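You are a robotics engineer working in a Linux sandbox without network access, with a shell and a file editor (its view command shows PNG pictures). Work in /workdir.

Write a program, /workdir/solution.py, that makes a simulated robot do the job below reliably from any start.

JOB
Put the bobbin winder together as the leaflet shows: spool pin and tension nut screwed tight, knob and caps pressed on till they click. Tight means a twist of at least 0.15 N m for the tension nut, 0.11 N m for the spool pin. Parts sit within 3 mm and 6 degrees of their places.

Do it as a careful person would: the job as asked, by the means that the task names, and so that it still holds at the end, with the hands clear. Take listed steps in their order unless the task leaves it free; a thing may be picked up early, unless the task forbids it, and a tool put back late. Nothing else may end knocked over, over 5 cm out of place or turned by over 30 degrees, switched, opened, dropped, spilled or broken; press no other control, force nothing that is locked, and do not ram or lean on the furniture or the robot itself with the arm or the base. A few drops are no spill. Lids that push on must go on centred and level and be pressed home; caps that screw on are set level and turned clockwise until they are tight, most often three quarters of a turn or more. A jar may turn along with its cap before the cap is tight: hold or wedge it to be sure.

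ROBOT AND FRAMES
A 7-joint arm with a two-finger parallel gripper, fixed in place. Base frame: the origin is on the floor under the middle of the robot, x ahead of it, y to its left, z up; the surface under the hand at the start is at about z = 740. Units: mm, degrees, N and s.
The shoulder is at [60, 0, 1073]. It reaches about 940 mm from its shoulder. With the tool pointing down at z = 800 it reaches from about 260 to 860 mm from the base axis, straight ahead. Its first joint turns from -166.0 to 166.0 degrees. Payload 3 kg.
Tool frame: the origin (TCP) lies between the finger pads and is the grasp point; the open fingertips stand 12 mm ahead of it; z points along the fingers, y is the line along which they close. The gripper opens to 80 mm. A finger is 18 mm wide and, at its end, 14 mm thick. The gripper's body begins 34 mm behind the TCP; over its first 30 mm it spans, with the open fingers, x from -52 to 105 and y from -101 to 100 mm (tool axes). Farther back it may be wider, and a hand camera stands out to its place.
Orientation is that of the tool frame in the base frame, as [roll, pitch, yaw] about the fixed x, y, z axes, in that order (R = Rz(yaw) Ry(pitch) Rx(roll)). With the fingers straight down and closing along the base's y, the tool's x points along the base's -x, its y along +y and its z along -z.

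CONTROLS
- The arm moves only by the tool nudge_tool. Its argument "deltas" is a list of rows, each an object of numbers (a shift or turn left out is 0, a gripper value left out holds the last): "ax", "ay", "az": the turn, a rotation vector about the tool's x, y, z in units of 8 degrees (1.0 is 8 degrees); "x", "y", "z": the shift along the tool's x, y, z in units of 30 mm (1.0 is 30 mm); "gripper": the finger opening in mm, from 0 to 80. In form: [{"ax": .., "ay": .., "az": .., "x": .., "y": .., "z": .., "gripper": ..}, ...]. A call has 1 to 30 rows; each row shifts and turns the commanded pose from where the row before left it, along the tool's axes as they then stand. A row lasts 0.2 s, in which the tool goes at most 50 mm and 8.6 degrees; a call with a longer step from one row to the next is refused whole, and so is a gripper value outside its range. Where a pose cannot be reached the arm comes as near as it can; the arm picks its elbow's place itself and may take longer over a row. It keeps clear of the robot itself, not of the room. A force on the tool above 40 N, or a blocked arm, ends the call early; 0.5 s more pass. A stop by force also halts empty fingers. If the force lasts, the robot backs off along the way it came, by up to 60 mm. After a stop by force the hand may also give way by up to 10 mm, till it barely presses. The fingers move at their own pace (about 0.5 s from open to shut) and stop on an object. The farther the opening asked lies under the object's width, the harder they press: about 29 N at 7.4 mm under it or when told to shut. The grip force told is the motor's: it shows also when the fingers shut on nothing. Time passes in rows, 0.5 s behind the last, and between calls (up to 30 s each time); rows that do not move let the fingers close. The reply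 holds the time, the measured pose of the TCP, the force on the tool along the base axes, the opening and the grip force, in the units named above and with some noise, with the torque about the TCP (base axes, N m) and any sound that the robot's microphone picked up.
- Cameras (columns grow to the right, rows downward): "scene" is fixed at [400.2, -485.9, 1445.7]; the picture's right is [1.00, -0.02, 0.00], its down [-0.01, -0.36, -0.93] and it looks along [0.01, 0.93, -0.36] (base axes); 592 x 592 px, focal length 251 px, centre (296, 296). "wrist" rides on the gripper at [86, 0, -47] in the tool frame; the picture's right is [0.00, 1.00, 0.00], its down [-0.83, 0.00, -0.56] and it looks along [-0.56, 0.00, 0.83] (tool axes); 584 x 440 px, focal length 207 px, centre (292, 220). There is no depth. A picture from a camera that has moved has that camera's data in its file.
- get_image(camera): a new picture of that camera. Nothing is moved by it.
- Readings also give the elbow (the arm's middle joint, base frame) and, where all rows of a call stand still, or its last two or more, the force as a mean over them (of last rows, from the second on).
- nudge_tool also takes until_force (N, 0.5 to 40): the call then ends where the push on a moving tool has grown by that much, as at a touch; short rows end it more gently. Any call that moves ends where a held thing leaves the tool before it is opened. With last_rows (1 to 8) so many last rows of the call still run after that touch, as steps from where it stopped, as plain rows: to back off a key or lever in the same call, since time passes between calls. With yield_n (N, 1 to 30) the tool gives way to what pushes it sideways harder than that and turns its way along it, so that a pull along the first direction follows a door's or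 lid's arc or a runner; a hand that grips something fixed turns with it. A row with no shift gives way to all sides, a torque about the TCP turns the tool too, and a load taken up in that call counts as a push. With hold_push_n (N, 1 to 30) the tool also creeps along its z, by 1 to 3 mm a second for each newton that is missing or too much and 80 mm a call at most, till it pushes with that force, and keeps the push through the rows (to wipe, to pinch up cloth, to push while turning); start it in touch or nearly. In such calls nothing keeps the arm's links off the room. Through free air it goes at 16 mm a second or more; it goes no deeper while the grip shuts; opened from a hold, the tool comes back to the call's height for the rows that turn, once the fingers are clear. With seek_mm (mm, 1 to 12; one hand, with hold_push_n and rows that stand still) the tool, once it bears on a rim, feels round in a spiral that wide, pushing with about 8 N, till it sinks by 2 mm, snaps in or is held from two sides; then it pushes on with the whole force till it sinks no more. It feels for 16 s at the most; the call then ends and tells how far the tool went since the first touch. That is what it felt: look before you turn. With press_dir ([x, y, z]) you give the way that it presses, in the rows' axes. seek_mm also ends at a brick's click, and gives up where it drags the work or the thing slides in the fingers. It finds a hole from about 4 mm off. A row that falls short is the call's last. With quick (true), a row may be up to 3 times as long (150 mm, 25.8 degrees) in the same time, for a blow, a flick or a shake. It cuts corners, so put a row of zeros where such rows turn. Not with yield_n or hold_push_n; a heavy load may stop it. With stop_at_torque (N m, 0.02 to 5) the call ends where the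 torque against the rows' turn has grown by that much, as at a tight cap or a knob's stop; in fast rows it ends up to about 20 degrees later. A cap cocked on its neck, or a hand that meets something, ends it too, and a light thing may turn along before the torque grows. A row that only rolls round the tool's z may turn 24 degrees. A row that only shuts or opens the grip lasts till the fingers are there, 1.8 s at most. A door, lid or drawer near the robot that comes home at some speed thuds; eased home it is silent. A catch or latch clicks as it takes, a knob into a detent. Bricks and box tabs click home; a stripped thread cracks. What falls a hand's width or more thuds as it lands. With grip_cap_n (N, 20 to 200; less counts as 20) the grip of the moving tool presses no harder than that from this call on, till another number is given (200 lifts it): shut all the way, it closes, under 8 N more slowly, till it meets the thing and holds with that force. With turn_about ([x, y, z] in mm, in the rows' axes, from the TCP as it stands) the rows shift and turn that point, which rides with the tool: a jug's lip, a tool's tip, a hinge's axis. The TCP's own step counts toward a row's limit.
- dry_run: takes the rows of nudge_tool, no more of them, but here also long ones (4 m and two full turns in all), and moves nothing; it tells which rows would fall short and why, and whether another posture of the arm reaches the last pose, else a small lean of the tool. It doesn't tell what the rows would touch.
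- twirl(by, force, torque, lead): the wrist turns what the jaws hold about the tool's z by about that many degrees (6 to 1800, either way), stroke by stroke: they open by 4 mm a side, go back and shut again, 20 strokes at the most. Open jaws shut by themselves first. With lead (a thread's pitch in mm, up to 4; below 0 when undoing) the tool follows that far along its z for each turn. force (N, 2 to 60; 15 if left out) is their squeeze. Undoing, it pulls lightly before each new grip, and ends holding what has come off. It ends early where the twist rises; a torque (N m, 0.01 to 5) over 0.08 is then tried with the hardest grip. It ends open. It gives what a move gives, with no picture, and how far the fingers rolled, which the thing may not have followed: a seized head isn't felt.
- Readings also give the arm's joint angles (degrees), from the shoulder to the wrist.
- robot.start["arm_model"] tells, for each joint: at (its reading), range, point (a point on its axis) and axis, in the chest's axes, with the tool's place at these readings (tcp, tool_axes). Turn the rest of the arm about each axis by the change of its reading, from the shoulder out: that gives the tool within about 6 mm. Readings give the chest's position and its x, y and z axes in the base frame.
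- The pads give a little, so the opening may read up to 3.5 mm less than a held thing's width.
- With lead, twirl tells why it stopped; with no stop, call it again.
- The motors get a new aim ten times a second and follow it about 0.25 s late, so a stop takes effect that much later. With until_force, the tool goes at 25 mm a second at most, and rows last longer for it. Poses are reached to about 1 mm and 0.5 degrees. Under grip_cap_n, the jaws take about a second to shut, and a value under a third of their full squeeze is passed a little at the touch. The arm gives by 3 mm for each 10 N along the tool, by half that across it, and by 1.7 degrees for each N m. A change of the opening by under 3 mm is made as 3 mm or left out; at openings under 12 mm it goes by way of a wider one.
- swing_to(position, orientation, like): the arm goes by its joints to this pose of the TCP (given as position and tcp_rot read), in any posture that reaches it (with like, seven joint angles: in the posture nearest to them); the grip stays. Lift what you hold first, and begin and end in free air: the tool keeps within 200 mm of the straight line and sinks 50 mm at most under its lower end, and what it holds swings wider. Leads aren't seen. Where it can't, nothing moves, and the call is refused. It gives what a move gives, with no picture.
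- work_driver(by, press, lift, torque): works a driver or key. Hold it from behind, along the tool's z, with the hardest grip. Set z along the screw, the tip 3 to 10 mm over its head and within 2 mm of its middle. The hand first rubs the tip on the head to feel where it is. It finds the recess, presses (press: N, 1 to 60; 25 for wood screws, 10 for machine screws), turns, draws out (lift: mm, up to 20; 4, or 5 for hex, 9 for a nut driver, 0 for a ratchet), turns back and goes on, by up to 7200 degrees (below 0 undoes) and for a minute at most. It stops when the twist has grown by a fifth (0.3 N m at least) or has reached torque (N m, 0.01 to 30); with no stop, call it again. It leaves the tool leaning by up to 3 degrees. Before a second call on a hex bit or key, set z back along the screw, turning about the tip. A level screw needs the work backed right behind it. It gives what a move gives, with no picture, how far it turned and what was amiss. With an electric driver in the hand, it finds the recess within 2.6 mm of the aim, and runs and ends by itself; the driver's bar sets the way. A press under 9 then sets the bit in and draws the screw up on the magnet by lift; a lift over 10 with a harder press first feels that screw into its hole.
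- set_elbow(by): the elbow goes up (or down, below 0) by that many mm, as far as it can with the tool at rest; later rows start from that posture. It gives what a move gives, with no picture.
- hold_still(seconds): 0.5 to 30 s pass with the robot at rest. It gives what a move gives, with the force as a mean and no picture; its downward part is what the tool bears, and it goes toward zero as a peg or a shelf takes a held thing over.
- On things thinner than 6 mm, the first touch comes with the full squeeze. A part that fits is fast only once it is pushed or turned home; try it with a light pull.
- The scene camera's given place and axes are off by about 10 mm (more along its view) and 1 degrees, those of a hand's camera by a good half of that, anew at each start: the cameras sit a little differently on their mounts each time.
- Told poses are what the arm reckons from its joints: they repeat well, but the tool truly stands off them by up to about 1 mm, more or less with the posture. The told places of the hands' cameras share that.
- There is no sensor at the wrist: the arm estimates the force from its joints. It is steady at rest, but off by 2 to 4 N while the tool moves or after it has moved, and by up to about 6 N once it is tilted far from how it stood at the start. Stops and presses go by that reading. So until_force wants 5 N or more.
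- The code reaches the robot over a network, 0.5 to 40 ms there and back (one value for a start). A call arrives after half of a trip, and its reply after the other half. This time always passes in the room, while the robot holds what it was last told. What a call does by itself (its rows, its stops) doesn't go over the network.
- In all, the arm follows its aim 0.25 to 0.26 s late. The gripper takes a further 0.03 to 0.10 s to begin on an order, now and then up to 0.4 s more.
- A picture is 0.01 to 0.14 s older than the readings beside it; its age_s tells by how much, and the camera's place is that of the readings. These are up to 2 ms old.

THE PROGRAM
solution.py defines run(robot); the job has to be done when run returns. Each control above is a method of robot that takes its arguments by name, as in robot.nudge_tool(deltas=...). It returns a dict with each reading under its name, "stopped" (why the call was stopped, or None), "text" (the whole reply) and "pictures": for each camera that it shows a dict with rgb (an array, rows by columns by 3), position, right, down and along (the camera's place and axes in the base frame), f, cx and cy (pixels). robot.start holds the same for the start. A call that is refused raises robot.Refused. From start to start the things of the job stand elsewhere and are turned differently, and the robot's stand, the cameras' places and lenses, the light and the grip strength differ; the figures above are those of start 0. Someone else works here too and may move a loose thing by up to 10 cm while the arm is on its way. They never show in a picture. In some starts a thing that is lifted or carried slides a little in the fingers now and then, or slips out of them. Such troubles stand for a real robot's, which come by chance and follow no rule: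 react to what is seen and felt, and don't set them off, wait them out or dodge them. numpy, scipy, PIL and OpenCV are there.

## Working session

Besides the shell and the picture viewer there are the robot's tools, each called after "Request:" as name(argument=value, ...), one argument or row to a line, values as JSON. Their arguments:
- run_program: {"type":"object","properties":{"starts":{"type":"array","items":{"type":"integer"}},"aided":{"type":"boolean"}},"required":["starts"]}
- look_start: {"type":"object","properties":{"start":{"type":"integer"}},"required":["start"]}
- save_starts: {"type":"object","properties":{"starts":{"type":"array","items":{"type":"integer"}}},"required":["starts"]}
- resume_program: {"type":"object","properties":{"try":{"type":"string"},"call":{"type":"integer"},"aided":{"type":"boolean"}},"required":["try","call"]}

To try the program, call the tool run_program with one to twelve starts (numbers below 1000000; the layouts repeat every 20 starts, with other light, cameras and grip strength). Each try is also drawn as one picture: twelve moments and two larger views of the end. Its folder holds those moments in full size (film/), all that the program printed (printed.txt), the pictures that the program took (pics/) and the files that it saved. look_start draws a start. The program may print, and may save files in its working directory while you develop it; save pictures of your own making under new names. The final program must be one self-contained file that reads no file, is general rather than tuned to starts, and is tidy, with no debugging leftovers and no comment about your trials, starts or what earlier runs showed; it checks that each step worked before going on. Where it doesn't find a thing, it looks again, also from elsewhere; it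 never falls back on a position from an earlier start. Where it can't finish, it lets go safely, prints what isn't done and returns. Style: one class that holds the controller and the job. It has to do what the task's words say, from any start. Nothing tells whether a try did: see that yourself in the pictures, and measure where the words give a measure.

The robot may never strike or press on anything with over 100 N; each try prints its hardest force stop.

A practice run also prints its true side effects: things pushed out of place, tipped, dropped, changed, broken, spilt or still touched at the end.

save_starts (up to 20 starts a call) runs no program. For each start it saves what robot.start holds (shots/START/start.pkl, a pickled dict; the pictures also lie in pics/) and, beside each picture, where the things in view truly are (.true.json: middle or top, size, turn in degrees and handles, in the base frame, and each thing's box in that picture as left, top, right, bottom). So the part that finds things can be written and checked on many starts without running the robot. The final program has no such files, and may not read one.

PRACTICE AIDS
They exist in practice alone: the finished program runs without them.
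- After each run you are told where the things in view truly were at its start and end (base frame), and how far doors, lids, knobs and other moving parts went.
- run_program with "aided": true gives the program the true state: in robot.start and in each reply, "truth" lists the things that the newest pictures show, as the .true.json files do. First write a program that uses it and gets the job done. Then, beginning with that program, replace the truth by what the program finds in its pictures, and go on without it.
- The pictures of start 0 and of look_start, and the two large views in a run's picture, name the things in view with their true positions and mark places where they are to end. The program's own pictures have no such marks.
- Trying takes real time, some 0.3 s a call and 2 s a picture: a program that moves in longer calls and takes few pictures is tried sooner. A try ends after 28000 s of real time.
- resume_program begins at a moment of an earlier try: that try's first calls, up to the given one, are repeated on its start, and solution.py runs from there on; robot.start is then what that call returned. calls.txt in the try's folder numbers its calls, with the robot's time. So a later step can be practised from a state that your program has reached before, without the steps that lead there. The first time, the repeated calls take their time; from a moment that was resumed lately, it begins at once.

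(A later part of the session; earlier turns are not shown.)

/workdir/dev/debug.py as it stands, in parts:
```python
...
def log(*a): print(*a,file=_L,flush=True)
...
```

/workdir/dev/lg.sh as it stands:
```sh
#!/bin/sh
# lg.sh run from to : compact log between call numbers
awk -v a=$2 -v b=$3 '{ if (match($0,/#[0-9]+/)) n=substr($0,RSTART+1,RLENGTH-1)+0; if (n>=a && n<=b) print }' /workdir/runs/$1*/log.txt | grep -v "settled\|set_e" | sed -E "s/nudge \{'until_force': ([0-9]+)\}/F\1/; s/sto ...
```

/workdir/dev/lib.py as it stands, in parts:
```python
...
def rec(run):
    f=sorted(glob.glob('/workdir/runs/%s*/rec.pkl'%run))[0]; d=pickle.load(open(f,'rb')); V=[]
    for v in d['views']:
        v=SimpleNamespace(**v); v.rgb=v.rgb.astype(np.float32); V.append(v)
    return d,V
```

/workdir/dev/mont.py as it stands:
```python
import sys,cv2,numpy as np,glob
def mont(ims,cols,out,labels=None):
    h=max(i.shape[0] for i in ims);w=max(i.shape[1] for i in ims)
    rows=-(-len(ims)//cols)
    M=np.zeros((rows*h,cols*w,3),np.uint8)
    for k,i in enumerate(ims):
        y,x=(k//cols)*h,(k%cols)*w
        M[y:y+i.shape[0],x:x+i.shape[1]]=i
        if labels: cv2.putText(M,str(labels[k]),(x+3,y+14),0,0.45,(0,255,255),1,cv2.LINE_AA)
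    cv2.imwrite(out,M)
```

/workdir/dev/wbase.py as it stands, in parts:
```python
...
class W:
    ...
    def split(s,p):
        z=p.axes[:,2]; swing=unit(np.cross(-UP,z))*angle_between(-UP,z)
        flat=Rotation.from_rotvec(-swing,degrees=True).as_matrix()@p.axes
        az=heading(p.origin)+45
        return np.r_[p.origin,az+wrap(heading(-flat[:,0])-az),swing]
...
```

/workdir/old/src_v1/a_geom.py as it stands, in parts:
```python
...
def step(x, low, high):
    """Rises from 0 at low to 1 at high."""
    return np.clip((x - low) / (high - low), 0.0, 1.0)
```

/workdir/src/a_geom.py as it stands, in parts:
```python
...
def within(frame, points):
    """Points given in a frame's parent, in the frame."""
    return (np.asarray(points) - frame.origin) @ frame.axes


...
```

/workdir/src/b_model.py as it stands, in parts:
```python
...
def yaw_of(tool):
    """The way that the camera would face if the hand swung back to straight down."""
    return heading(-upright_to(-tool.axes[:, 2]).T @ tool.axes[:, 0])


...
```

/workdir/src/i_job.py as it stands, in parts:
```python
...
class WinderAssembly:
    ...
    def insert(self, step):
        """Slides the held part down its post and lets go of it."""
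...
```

```bash
cd /workdir && python3 - <<'EOF'
import sys; sys.path.insert(0,'dev')
from lib import *
d,V=rec('020_start113'); k=d['kit']
for v in V:
    if 515<v.n<570:
        print(v.n,v.tag[-30:],v.tool.origin.round(0),'yaw %.0f'%yaw_of(v.tool),[(t['name'][-6:],within(k,t['centre']).round(0)[:2].tolist()) for t in v.truth if t['name'] in('work board','winder base','spool felt','spool pin','winder leaflet','orange spool')])
EOF
sed -n '/== put_on spool pin #5/,/#564/p' runs/020_start113/log.txt | cut -c1-220 | head -32; sed -n 528,566p runs/020_start113/calls.txt | tr '\n' ';'
```

```text
525 crew_by_rim/run_down/gap_under [-41. -24. 115.] yaw 179 [('l felt', [76.0, 105.0]), (' spool', [-185.0, -81.0]), ('ol pin', [-118.0, 90.0]), ('r base', [-0.0, -1.0]), (' board', [0.0, 126.0]), ('eaflet', [-0.0, 250.0])]
528 crew_by_rim/run_down/gap_under [ -2. -25.  95.] yaw 179 [('l felt', [76.0, 105.0]), (' spool', [-185.0, -81.0]), ('ol pin', [-118.0, 90.0]), ('r base', [-0.0, -1.0]), (' board', [0.0, 126.0]), ('eaflet', [-0.0, 250.0])]
533 put_on/fetch [-118.  160.  100.] yaw 90 [('l felt', [76.0, 105.0]), (' spool', [-185.0, -81.0]), ('ol pin', [-118.0, 90.0]), ('eaflet', [-0.0, 250.0]), (' board', [0.0, 126.0]), ('r base', [-0.0, -1.0])]
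536 put_on/fetch [-119.   90.   61.] yaw 90 [('l felt', [76.0, 105.0]), (' spool', [-185.0, -81.0]), ('ol pin', [-118.0, 90.0]), (' board', [0.0, 126.0]), ('r base', [-0.0, -1.0]), ('eaflet', [-0.0, 250.0])]
540 put_on/fetch [-120.   91.   59.] yaw 140 [('l felt', [76.0, 105.0]), (' spool', [-185.0, -81.0]), ('ol pin', [-118.0, 90.0]), (' board', [0.0, 126.0]), ('r base', [-0.0, -1.0]), ('eaflet', [-0.0, 250.0])]
564 put_on/fetch [-181.   70.   60.] yaw 90 [('l felt', [58.0, 119.0]), (' spool', [-204.0, -63.0]), ('ol pin', [-184.0, 4.0]), ('r base', [-18.0, 14.0]), (' board', [-17.0, 140.0])]
568 put_on/fetch [-180.   -1.   59.] yaw 90 [('l felt', [58.0, 119.0]), (' spool', [-204.0, -63.0]), ('ol pin', [-184.0, 4.0]), ('r base', [-18.0, 14.0])]
== put_on spool pin #528 t896 real 2021
  measured (array([-151.67,   72.04,   13.36]), 'tilt 98.0 head 30 q 0.52', 'moved', array([-0.67,  1.55, -0.55]))
    #539 t912 set_e {'by': 200}  [-119.67   91.26   59.19] F [2.1, 0.1, 1.3] Tz 0.13 w 79.5  {'out of reach, approached as far as the arm can': 'row 1'}
  measured (array([-151.94,   72.53,   13.27]), 'tilt 98.0 head 29 q 0.63', 'moved', array([ 0.22, -0.39, -0.08]))
  direct cost inf (0s)
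  direct cost 2.47 (0s)
  move cost 6.12 (3s)
  grasp spool pin [-127.89   90.64   13.3 ] yaw 74 lean 0 in part [-4.17  4.38 29.49] open 47 room [ 1.3   3.24 21.91]
    #543 t920 nudge  g47 [-119.81   91.26   59.29] F [1.9, 0.1, 1.5] Tz 0.12 w 46.5  
    settled [-0.09 -0.41  0.03] [-127.89   90.64   41.81] yaw 74 lean 0 q 57 33 9 119 -10 29 45
    #549 t931 nudge {'until_force': 7}  [-128.02   90.7    17.99] F [0.3, 1.6, 1.2] Tz 0.0 w 46.5  
    #550 t934 nudge {'until_force': 6}  [-127.88   90.98   12.79] F [0.2, 1.7, 1.1] Tz 0.19 w 46.5  
    #551 t935 nudge  g0 [-126.82   91.05   12.99] F [2.1, -0.5, 1.3] Tz -0.37 w 5.0  
  set down [-184.38   -7.85   13.44] yaw 90 lean 0
    #556 t943 nudge {'until_force': 7}  [-185.46   -7.72   17.39] F [0.4, 0.6, 0.8] Tz 0.12 w 5.0  
    #557 t946 nudge {'until_force': 6}  [-184.54   -8.21   12.79] F [0.2, 1.2, 4.1] Tz -0.04 w 5.0  
  bottom at -6.5
    #558 t948 nudge  g16 [-184.05   -7.72   12.79] F [-1.2, -0.4, 7.0] Tz 0.11 w 15.8  
    #560 t951 nudge  g80 [-183.98   -8.07   46.49] F [0.5, 1.3, 0.5] Tz -0.06 w 79.9  
  measured (array([-183.85,  -34.26,   13.31]), 'tilt 98.0 head 90 q 0.83', 'moved', array([-3.5 ,  4.55,  0.36]))
  measured (array([-183.82,  -34.24,   13.33]), 'tilt 98.0 head 90 q 0.82', 'moved', array([-0.01,  0.02,  0.02]))
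  direct cost 3.06 (1s)
  grasp spool pin [-183.56   21.84   15.8 ] yaw -90 lean 22 in part [-10.25   0.    55.19] open 18 room [ 1.3   6.08 17.48]
    #574 t969 nudge  g18 [-183.27    2.96   59.49] F [-0.7, 0.7, 1.8] Tz 0.0 w 17.8  
    #576 t977 set_e {'by': 200}  [-183.9    21.56   60.49] F [0.2, 1.6, 2.7] Tz -0.08 w 17.8  {'out of reach, approached as far as the arm can': 'row 1'}
    settled [ 0.12 -0.21 -0.32] [-183.56   21.84   41.87] yaw -90 lean 22 q 70 34 3 112 10 54 -160
    #579 t981 nudge {'until_force': 7}  [-183.69   21.63   20.29] F [1.3, 1.5, 3.3] Tz 0.01 w 17.8  
    #580 t984 nudge {'until_force': 6}  [-183.69   21.91   14.99] F [1.3, 1.9, 2.9] Tz 0.09 w 17.8  
    #581 t985 nudge  g0 [-183.69   21.91   14.99] F [1.5, 1.9, 3.1] Tz 0.07 w 5.0  
    #590 t998 set_e {'by': 200}  [-91.06  18.91 120.49] F [-0.7, 1.3, 2.1] Tz 0.33 w 5.0  {'out of reach, approached as far as the arm can': 'row 1'}
!! #592 follow_plate RuntimeError('the plate is not where it was')
!! #592 put_on RuntimeError('the plate is not where it was')
528 896.0 s get_image;529 897.1 s dry_run;530 898.2 s nudge_tool;531 902.2 s nudge_tool;532 903.3 s nudge_tool;533 903.3 s get_image;534 903.4 s dry_run;535 905.9 s nudge_tool;536 906.0 s get_image;537 908.0 s dry_run;538 910.5 s nudge_tool;539 911.5 s set_elbow;540 911.6 s get_image;541 918.9 s dry_run;542 918.9 s dry_run;543 920.0 s nudge_tool;544 924.0 s nudge_tool;545 925.1 s nudge_tool;546 926.2 s nudge_tool;547 927.4 s nudge_tool;548 928.5 s nudge_tool;549 931.0 s nudge_tool;550 933.6 s nudge_tool;551 934.7 s nudge_tool;552 936.2 s nudge_tool;553 937.4 s nudge_tool;554 939.9 s nudge_tool;555 941.1 s nudge_tool;556 943.4 s nudge_tool;557 946.4 s nudge_tool;558 948.0 s nudge_tool;559 949.9 s nudge_tool;560 951.3 s nudge_tool;561 951.3 s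 dry_run;562 952.5 s nudge_tool;563 955.0 s nudge_tool;564 955.0 s get_image;565 955.1 s dry_run;566 957.6 s nudge_tool;
```

```bash
cd /workdir && cat > dev/jumps.py <<'EOF'
from lib import *
for f in sorted(glob.glob('/workdir/runs/%s*/rec.pkl'%sys.argv[1])):
    d,V=rec(f.split('/')[-2]); k=d['kit']; last={}; out=[]
    for v in V:
        for t in v.truth or []:
            n=t['name']
            if 'disc' in n: continue
            c=within(k,t['centre'])
            if n in last and np.linalg.norm(c-last[n][0])>5 and c[2]<45 and last[n][0][2]<45 and not(abs(c[0])<110 and abs(c[1])<55 and c[2]>30 and 'base' not in n):
                out.append('%s #%d-%d(%s) %s->%s t%d'%(n,last[n][1],v.n,v.step.split()[-1] if v.step else '',last[n][0].round().astype(int).tolist(),c.round().astype(int).tolist(),t['tilt']))
            last[n]=(c,v.n)
    print(f.split('/')[-2]); print('\n'.join('    '+o for o in out))
EOF
python3 dev/jumps.py 020; dev/lg.sh 020_start111 742 800 200 | head -40
```

```text
020_start100
    spool pin #497-519(pin) [-142, -61, 8]->[-179, -40, 8] t98
020_start101
    spool pin #509-534(pin) [-146, 104, 7]->[-179, -41, 7] t98
    orange spool #664-686(spool) [-294, 139, 6]->[-201, 41, 14] t90
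020_start102
    spool pin #491-515(pin) [-59, -94, 6]->[-184, -36, 7] t98
020_start103
    orange spool #377-401(spring) [-210, -19, 22]->[201, -39, 22] t0
020_start105
    spool pin #378-399(spring) [-165, 80, 38]->[200, -39, 38] t0
020_start106
    crank knob #242-269(knob) [6, -85, 9]->[199, -41, 9] t82
    spool pin #577-603(pin) [-154, -91, 8]->[-201, -61, 8] t98
020_start110
    spool pin #552-583(pin) [-177, -48, 7]->[-178, 21, 7] t98
020_start111
    crank knob #238-262(knob) [-81, 102, 8]->[-199, -20, 8] t83
    orange spool #412-433(spring) [-201, 114, 21]->[-201, 20, 21] t0
    spool cap #750-756(cap) [50, -112, 3]->[124, -138, -2] t0
020_start112
    spool pin #578-603(pin) [-147, -65, 8]->[-181, -41, 8] t98
    spool pin #611-628(pin) [-181, -41, 8]->[-183, -47, 8] t98
    orange spool #697-715(pin) [-48, -127, 18]->[-44, -123, 14] t0
    spool felt #741-758(felt) [76, 103, 12]->[74, 76, 2] t0
020_start113
    crank knob #251-279(knob) [78, -81, 9]->[159, 40, 9] t83
    spool felt #540-564(pin) [76, 105, 12]->[58, 119, 12] t0
    orange spool #540-564(pin) [-185, -81, 22]->[-204, -63, 22] t0
    spool pin #540-564(pin) [-118, 90, 8]->[-184, 4, 8] t98
    spool cap #540-564(pin) [27, -112, 4]->[24, -108, -1] t0
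    winder base #540-564(pin) [0, -1, 41]->[-18, 14, 41] t0
    work board #540-564(pin) [0, 126, 1]->[-17, 140, 1] t0
    spool pin #638-664(pin) [-183, 4, 8]->[200, -41, 8] t98
020_start118
    winder spindle #139-157(spindle) [160, -64, 20]->[144, -38, 9] t102
020_start119
    spool pin #487-511(pin) [-162, -53, 8]->[-178, -40, 8] t98
== put_on spool cap #742 
 measured (([ 49.44, -108.4 , -2.64]), tilt 29.7 head -89 q 0.75, moved, ([-0.69, -1.57, -1.01]))
 measured (([ 49.35, -108.27, -2.55]), tilt 30.6 head -87 q 0.57, moved, ([0.05, 0.04, 0.04]))
 direct cost 0.80 (1s)
 grasp spool cap [ 49.68 -115.39 9.5 ] yaw -87 lean 31 in part [-0. 0. 14.] open 36 room [ 0.71 6.11 25. ]
 #759 nudge g36 [ 49.47 -111.96 48.99] F [-0.1, -0.2, 0.7] w 35.7 
 #763 F7 [ 49.96 -115.57 13.39] F [-0.5, 0.4, 1.7] w 35.7 
 #764 F6 [ 50.1 -115.57 9.59] F [-0.7, 0.7, 0.3] w 35.7 
 #765 nudge g0 [ 50.1 -115.57 9.59] F [-0.6, 0.7, 0.4] w 0.0 
!! #765 take (the fingers have missed the spool cap)
== recover spool cap #765 
 #766 nudge g11 [ 50.1 -115.57 9.59] F [-0.6, 0.7, 0.4] w 11.0 
 #768 nudge g80 [ 50.17 -115.64 44.89] F [-0.1, 0.4, 0.9] w 80.0 
survey #791 cap 124,-139 0.85
== put_on spool cap #791 
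 measured (([ 124.14, -138.7 , -7.9 ]), tilt 0.0 head -67 q 0.74, moved, ([-0.1 , 0.02, -0.73]))
 direct cost 0.58 (0s)
 grasp spool cap [ 124.14 -138.7 6.1 ] yaw 123 lean 0 in part [-0. -0. 14.] open 36 room [ 2.1 6.12 25. ]
```

```bash
cd /workdir && cat > dev/held.py <<'EOF'
import re,sys,glob,numpy as np
from collections import defaultdict
R=defaultdict(list)
for f in sorted(glob.glob('/workdir/runs/%s*/log.txt'%sys.argv[1])):
    s=f.split('start')[1].split('/')[0]; step=''
    for l in open(f):
        if l.startswith('=='): step=' '.join(l.split()[2:4]); ph=l.split()[1]
        m=re.match(r'  held \[(.*)\] fit \[(.*)\] tilt (\S+) q (\S+)',l)
        if m:
            a,b=[np.array(x.split(),float) for x in m.groups()[:2]]; d=b-a; R[step,'q'].append(float(m.group(4))); R[step,'dx'].append(d[0]); R[step,'dz'].append(d[2])
            if np.linalg.norm(d)>1.6 or float(m.group(3))>3 or float(m.group(4))<0.4: print(s,step,d.round(1),l[l.index('tilt'):].strip())
        if 'seek' in l: print(s,step,'SEEK',l[l.index('}')+1:].strip()[:200])
        m=re.match(r'  gap (\S+) q',l)
        if m and ph=='put_on': R[step,'gap'].append(np.nan if m.group(1)=='None' else float(m.group(1)))
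        m=re.match(r'  bottom at (\S+)',l)
        if m and ph=='put_on' and float(m.group(1))>0: R[step,'bot'].append(float(m.group(1)))
        m=re.match(r'  plate .* q (\S+)',l)
        if m: R[step,'pq'].append(float(m.group(1)))
for step in dict.fromkeys(k[0] for k in R):
    print('%-15s'%step,' '.join('%s %.2f..%.2f'%(k,np.nanmin(R[step,k]),np.nanmax(R[step,k])) for k in('q','dx','dz','gap','bot','pq') if R[step,k]))
EOF
python3 dev/held.py 020; grep -h "^kit" runs/020*/log.txt | sed -E 's/.*q /q /' | tr '\n' ' '
```

```text
100 spool felt [ 3.4 -0.1  0.7] tilt 0.4 q 0.7 ADOPTED
103 hub cap SEEK [60.54  0.27 64.88] F [0.3, -2.4, 0.4] Tz -0.08 w 20.9 stopped in row 5: it sank and bears again, or is held from two sides {'the tool went since the first touch': [0.6, -0.2, 0.7]}
103 crank knob [-1.5  0.2  1.7] tilt 1.9 q 0.83 ADOPTED
105 spool pin [-1.3 -0.2  1.1] tilt 1.7 q 0.61
106 bobbin #185 [ 1.2  0.2 -0.2] tilt 9.5 q 0.34
106 crank knob [-1.3  0.2  1. ] tilt 1.5 q 0.76
111 tension disc SEEK [-41.09 -24.61  55.59] F [-3.1, 0.4, -0.9] Tz -0.08 w 23.0 stopped in row 5: it sank and bears again, or is held from two sides {'the tool went since the first touch': [-0.4, -1.3, -38.0]}
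111 tension disc SEEK [-40.31 -24.4   59.19] F [-0.2, 0.9, 0.9] Tz 0.04 w 23.2 stopped in row 5: it sank and bears again, or is held from two sides {'the tool went since the first touch': [0.0, 0.0, -33.7]}
112 crank knob [1.9 0.1 0.9] tilt 1.2 q 0.64 ADOPTED
112 crank knob SEEK [93.96  1.64 67.86] F [2.0, 2.1, 1.4] Tz 0.04 w 17.4 stopped in row 5: it sank and bears again, or is held from two sides {'the tool went since the first touch': [1.8, 0.4, -12.2]}
drive wheel     q 0.62..0.88 dx -0.74..0.28 dz -0.25..0.44 gap -0.13..0.30 bot 3.60..4.50 pq 0.47..0.85
hub cap         q 0.68..0.98 dx -1.27..0.12 dz 0.15..0.89 gap 0.90..1.48 bot 30.30..31.20 pq 0.45..0.84
winder spindle  q 0.63..0.89 dx -0.85..0.33 dz -0.12..0.62 gap -1.07..0.05 bot 3.60..4.10 pq 0.53..0.84
bobbin #192     q 0.60..0.60 dx 0.26..0.26 dz -0.21..-0.21 gap 0.65..0.65 bot 30.00..30.00 pq 0.57..0.62
crank knob      q 0.64..1.00 dx -1.52..1.90 dz -0.20..1.66 gap 0.77..1.34 bot 16.60..19.10 pq 0.50..0.84
tension disc    q 0.41..0.85 dx -1.11..0.27 dz -0.79..0.43 gap 0.50..1.40 bot 23.20..28.30 pq 0.42..0.75
tension spring  q 0.49..0.80 dx -1.44..0.67 dz -0.05..0.86 gap -0.98..0.83 bot 30.30..47.30 pq 0.48..0.72
tension nut     q 0.74..0.96 dx -0.75..-0.08 dz -0.01..0.84 gap 5.12..5.95 bot 51.60..52.30 pq 0.41..0.74
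spool pin       q 0.48..0.89 dx -1.29..0.48 dz 0.20..1.20 gap 5.02..6.10 bot 5.30..6.90 pq 0.38..0.82
spool felt      q 0.70..0.96 dx -0.47..3.41 dz -0.10..0.66 gap -0.72..0.37 bot 31.10..32.20 pq 0.40..0.74
spool #650      q 0.58..0.58 dx 0.23..0.23 dz 0.21..0.21 gap -0.42..-0.42 bot 21.40..21.40 pq 0.49..0.58
spool cap       q 0.58..0.88 dx -0.34..0.72 dz -0.19..0.44 gap 1.51..2.38 bot 67.50..68.50 pq 0.42..0.74
bobbin #185     q 0.34..0.61 dx 0.42..1.21 dz -0.59..0.14 gap 0.10..0.45 bot 29.60..33.00 pq 0.50..0.72
spool #651      q 0.61..0.61 dx 0.53..0.53 dz 0.24..0.24 gap -0.12..-0.12 bot 21.20..21.20 pq 0.49..0.59
bobbin #188     q 0.88..0.88 dx -0.05..-0.05 dz 0.11..0.11 gap 0.86..0.86 bot 29.60..29.60 pq 0.75..0.79
spool #637      q 0.86..0.86 dx -0.58..-0.58 dz 0.65..0.65 gap 0.07..0.07 bot 21.20..21.20 pq 0.73..0.77
bobbin #186     q 0.69..0.69 dx 0.20..0.20 dz 0.03..0.03 gap 0.53..0.53 bot 30.00..30.00 pq 0.69..0.70
spool #623      q 0.74..0.74 dx -0.09..-0.09 dz -0.07..-0.07 gap 0.67..0.67 bot 21.00..21.00 pq 0.50..0.56
bobbin #174     q 0.69..0.69 dx 0.01..0.01 dz -0.28..-0.28 gap 0.41..0.41 bot 29.90..29.90 pq 0.53..0.70
spool #619      q 0.72..0.72 dx 0.26..0.26 dz -0.04..-0.04 gap 0.58..0.58 bot 21.20..21.20 pq 0.46..0.54
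spool #766      q 0.85..0.85 dx -0.04..-0.04 dz 0.30..0.30 gap 0.17..0.17 bot 21.40..21.40 pq 0.67..0.68
spool #758      q 0.67..0.67 dx 0.80..0.80 dz 0.11..0.11 gap 0.49..0.49 bot 21.30..21.30 pq 0.45..0.48
bobbin #182     q 0.90..0.90 dx 0.02..0.02 dz 0.06..0.06 gap 0.36..0.36 bot 30.00..30.00 pq 0.77..0.79
spool #705      q 0.85..0.85 dx -0.27..-0.27 dz 0.03..0.03 gap -0.11..-0.11 bot 21.20..21.20 pq 0.70..0.74
bobbin #239     q 0.89..0.89 dx 0.42..0.42 dz 0.81..0.81 gap 0.34..0.34 bot 31.10..31.10 pq 0.84..0.84
bobbin #191     q 0.63..0.63 dx 0.42..0.42 dz 1.01..1.01 gap 0.36..0.36 bot 31.90..31.90 pq 0.78..0.82
bobbin #184     q 0.68..0.68 dx 0.07..0.07 dz 0.26..0.26 gap 0.37..0.37 bot 30.10..30.10 pq 0.69..0.69
spool #672      q 0.76..0.76 dx -0.37..-0.37 dz -0.20..-0.20 gap -0.08..-0.08 bot 21.00..21.00 pq 0.53..0.61
q 0.62 #21 q 0.66 #21 q 0.83 #21 q 0.68 #21 q 0.63 #21 q 0.82 #21 q 0.57 #21 q 0.81 #21 q 0.81 #21 q 0.82 #21 q 0.64 #21 q 0.69 #21 
```

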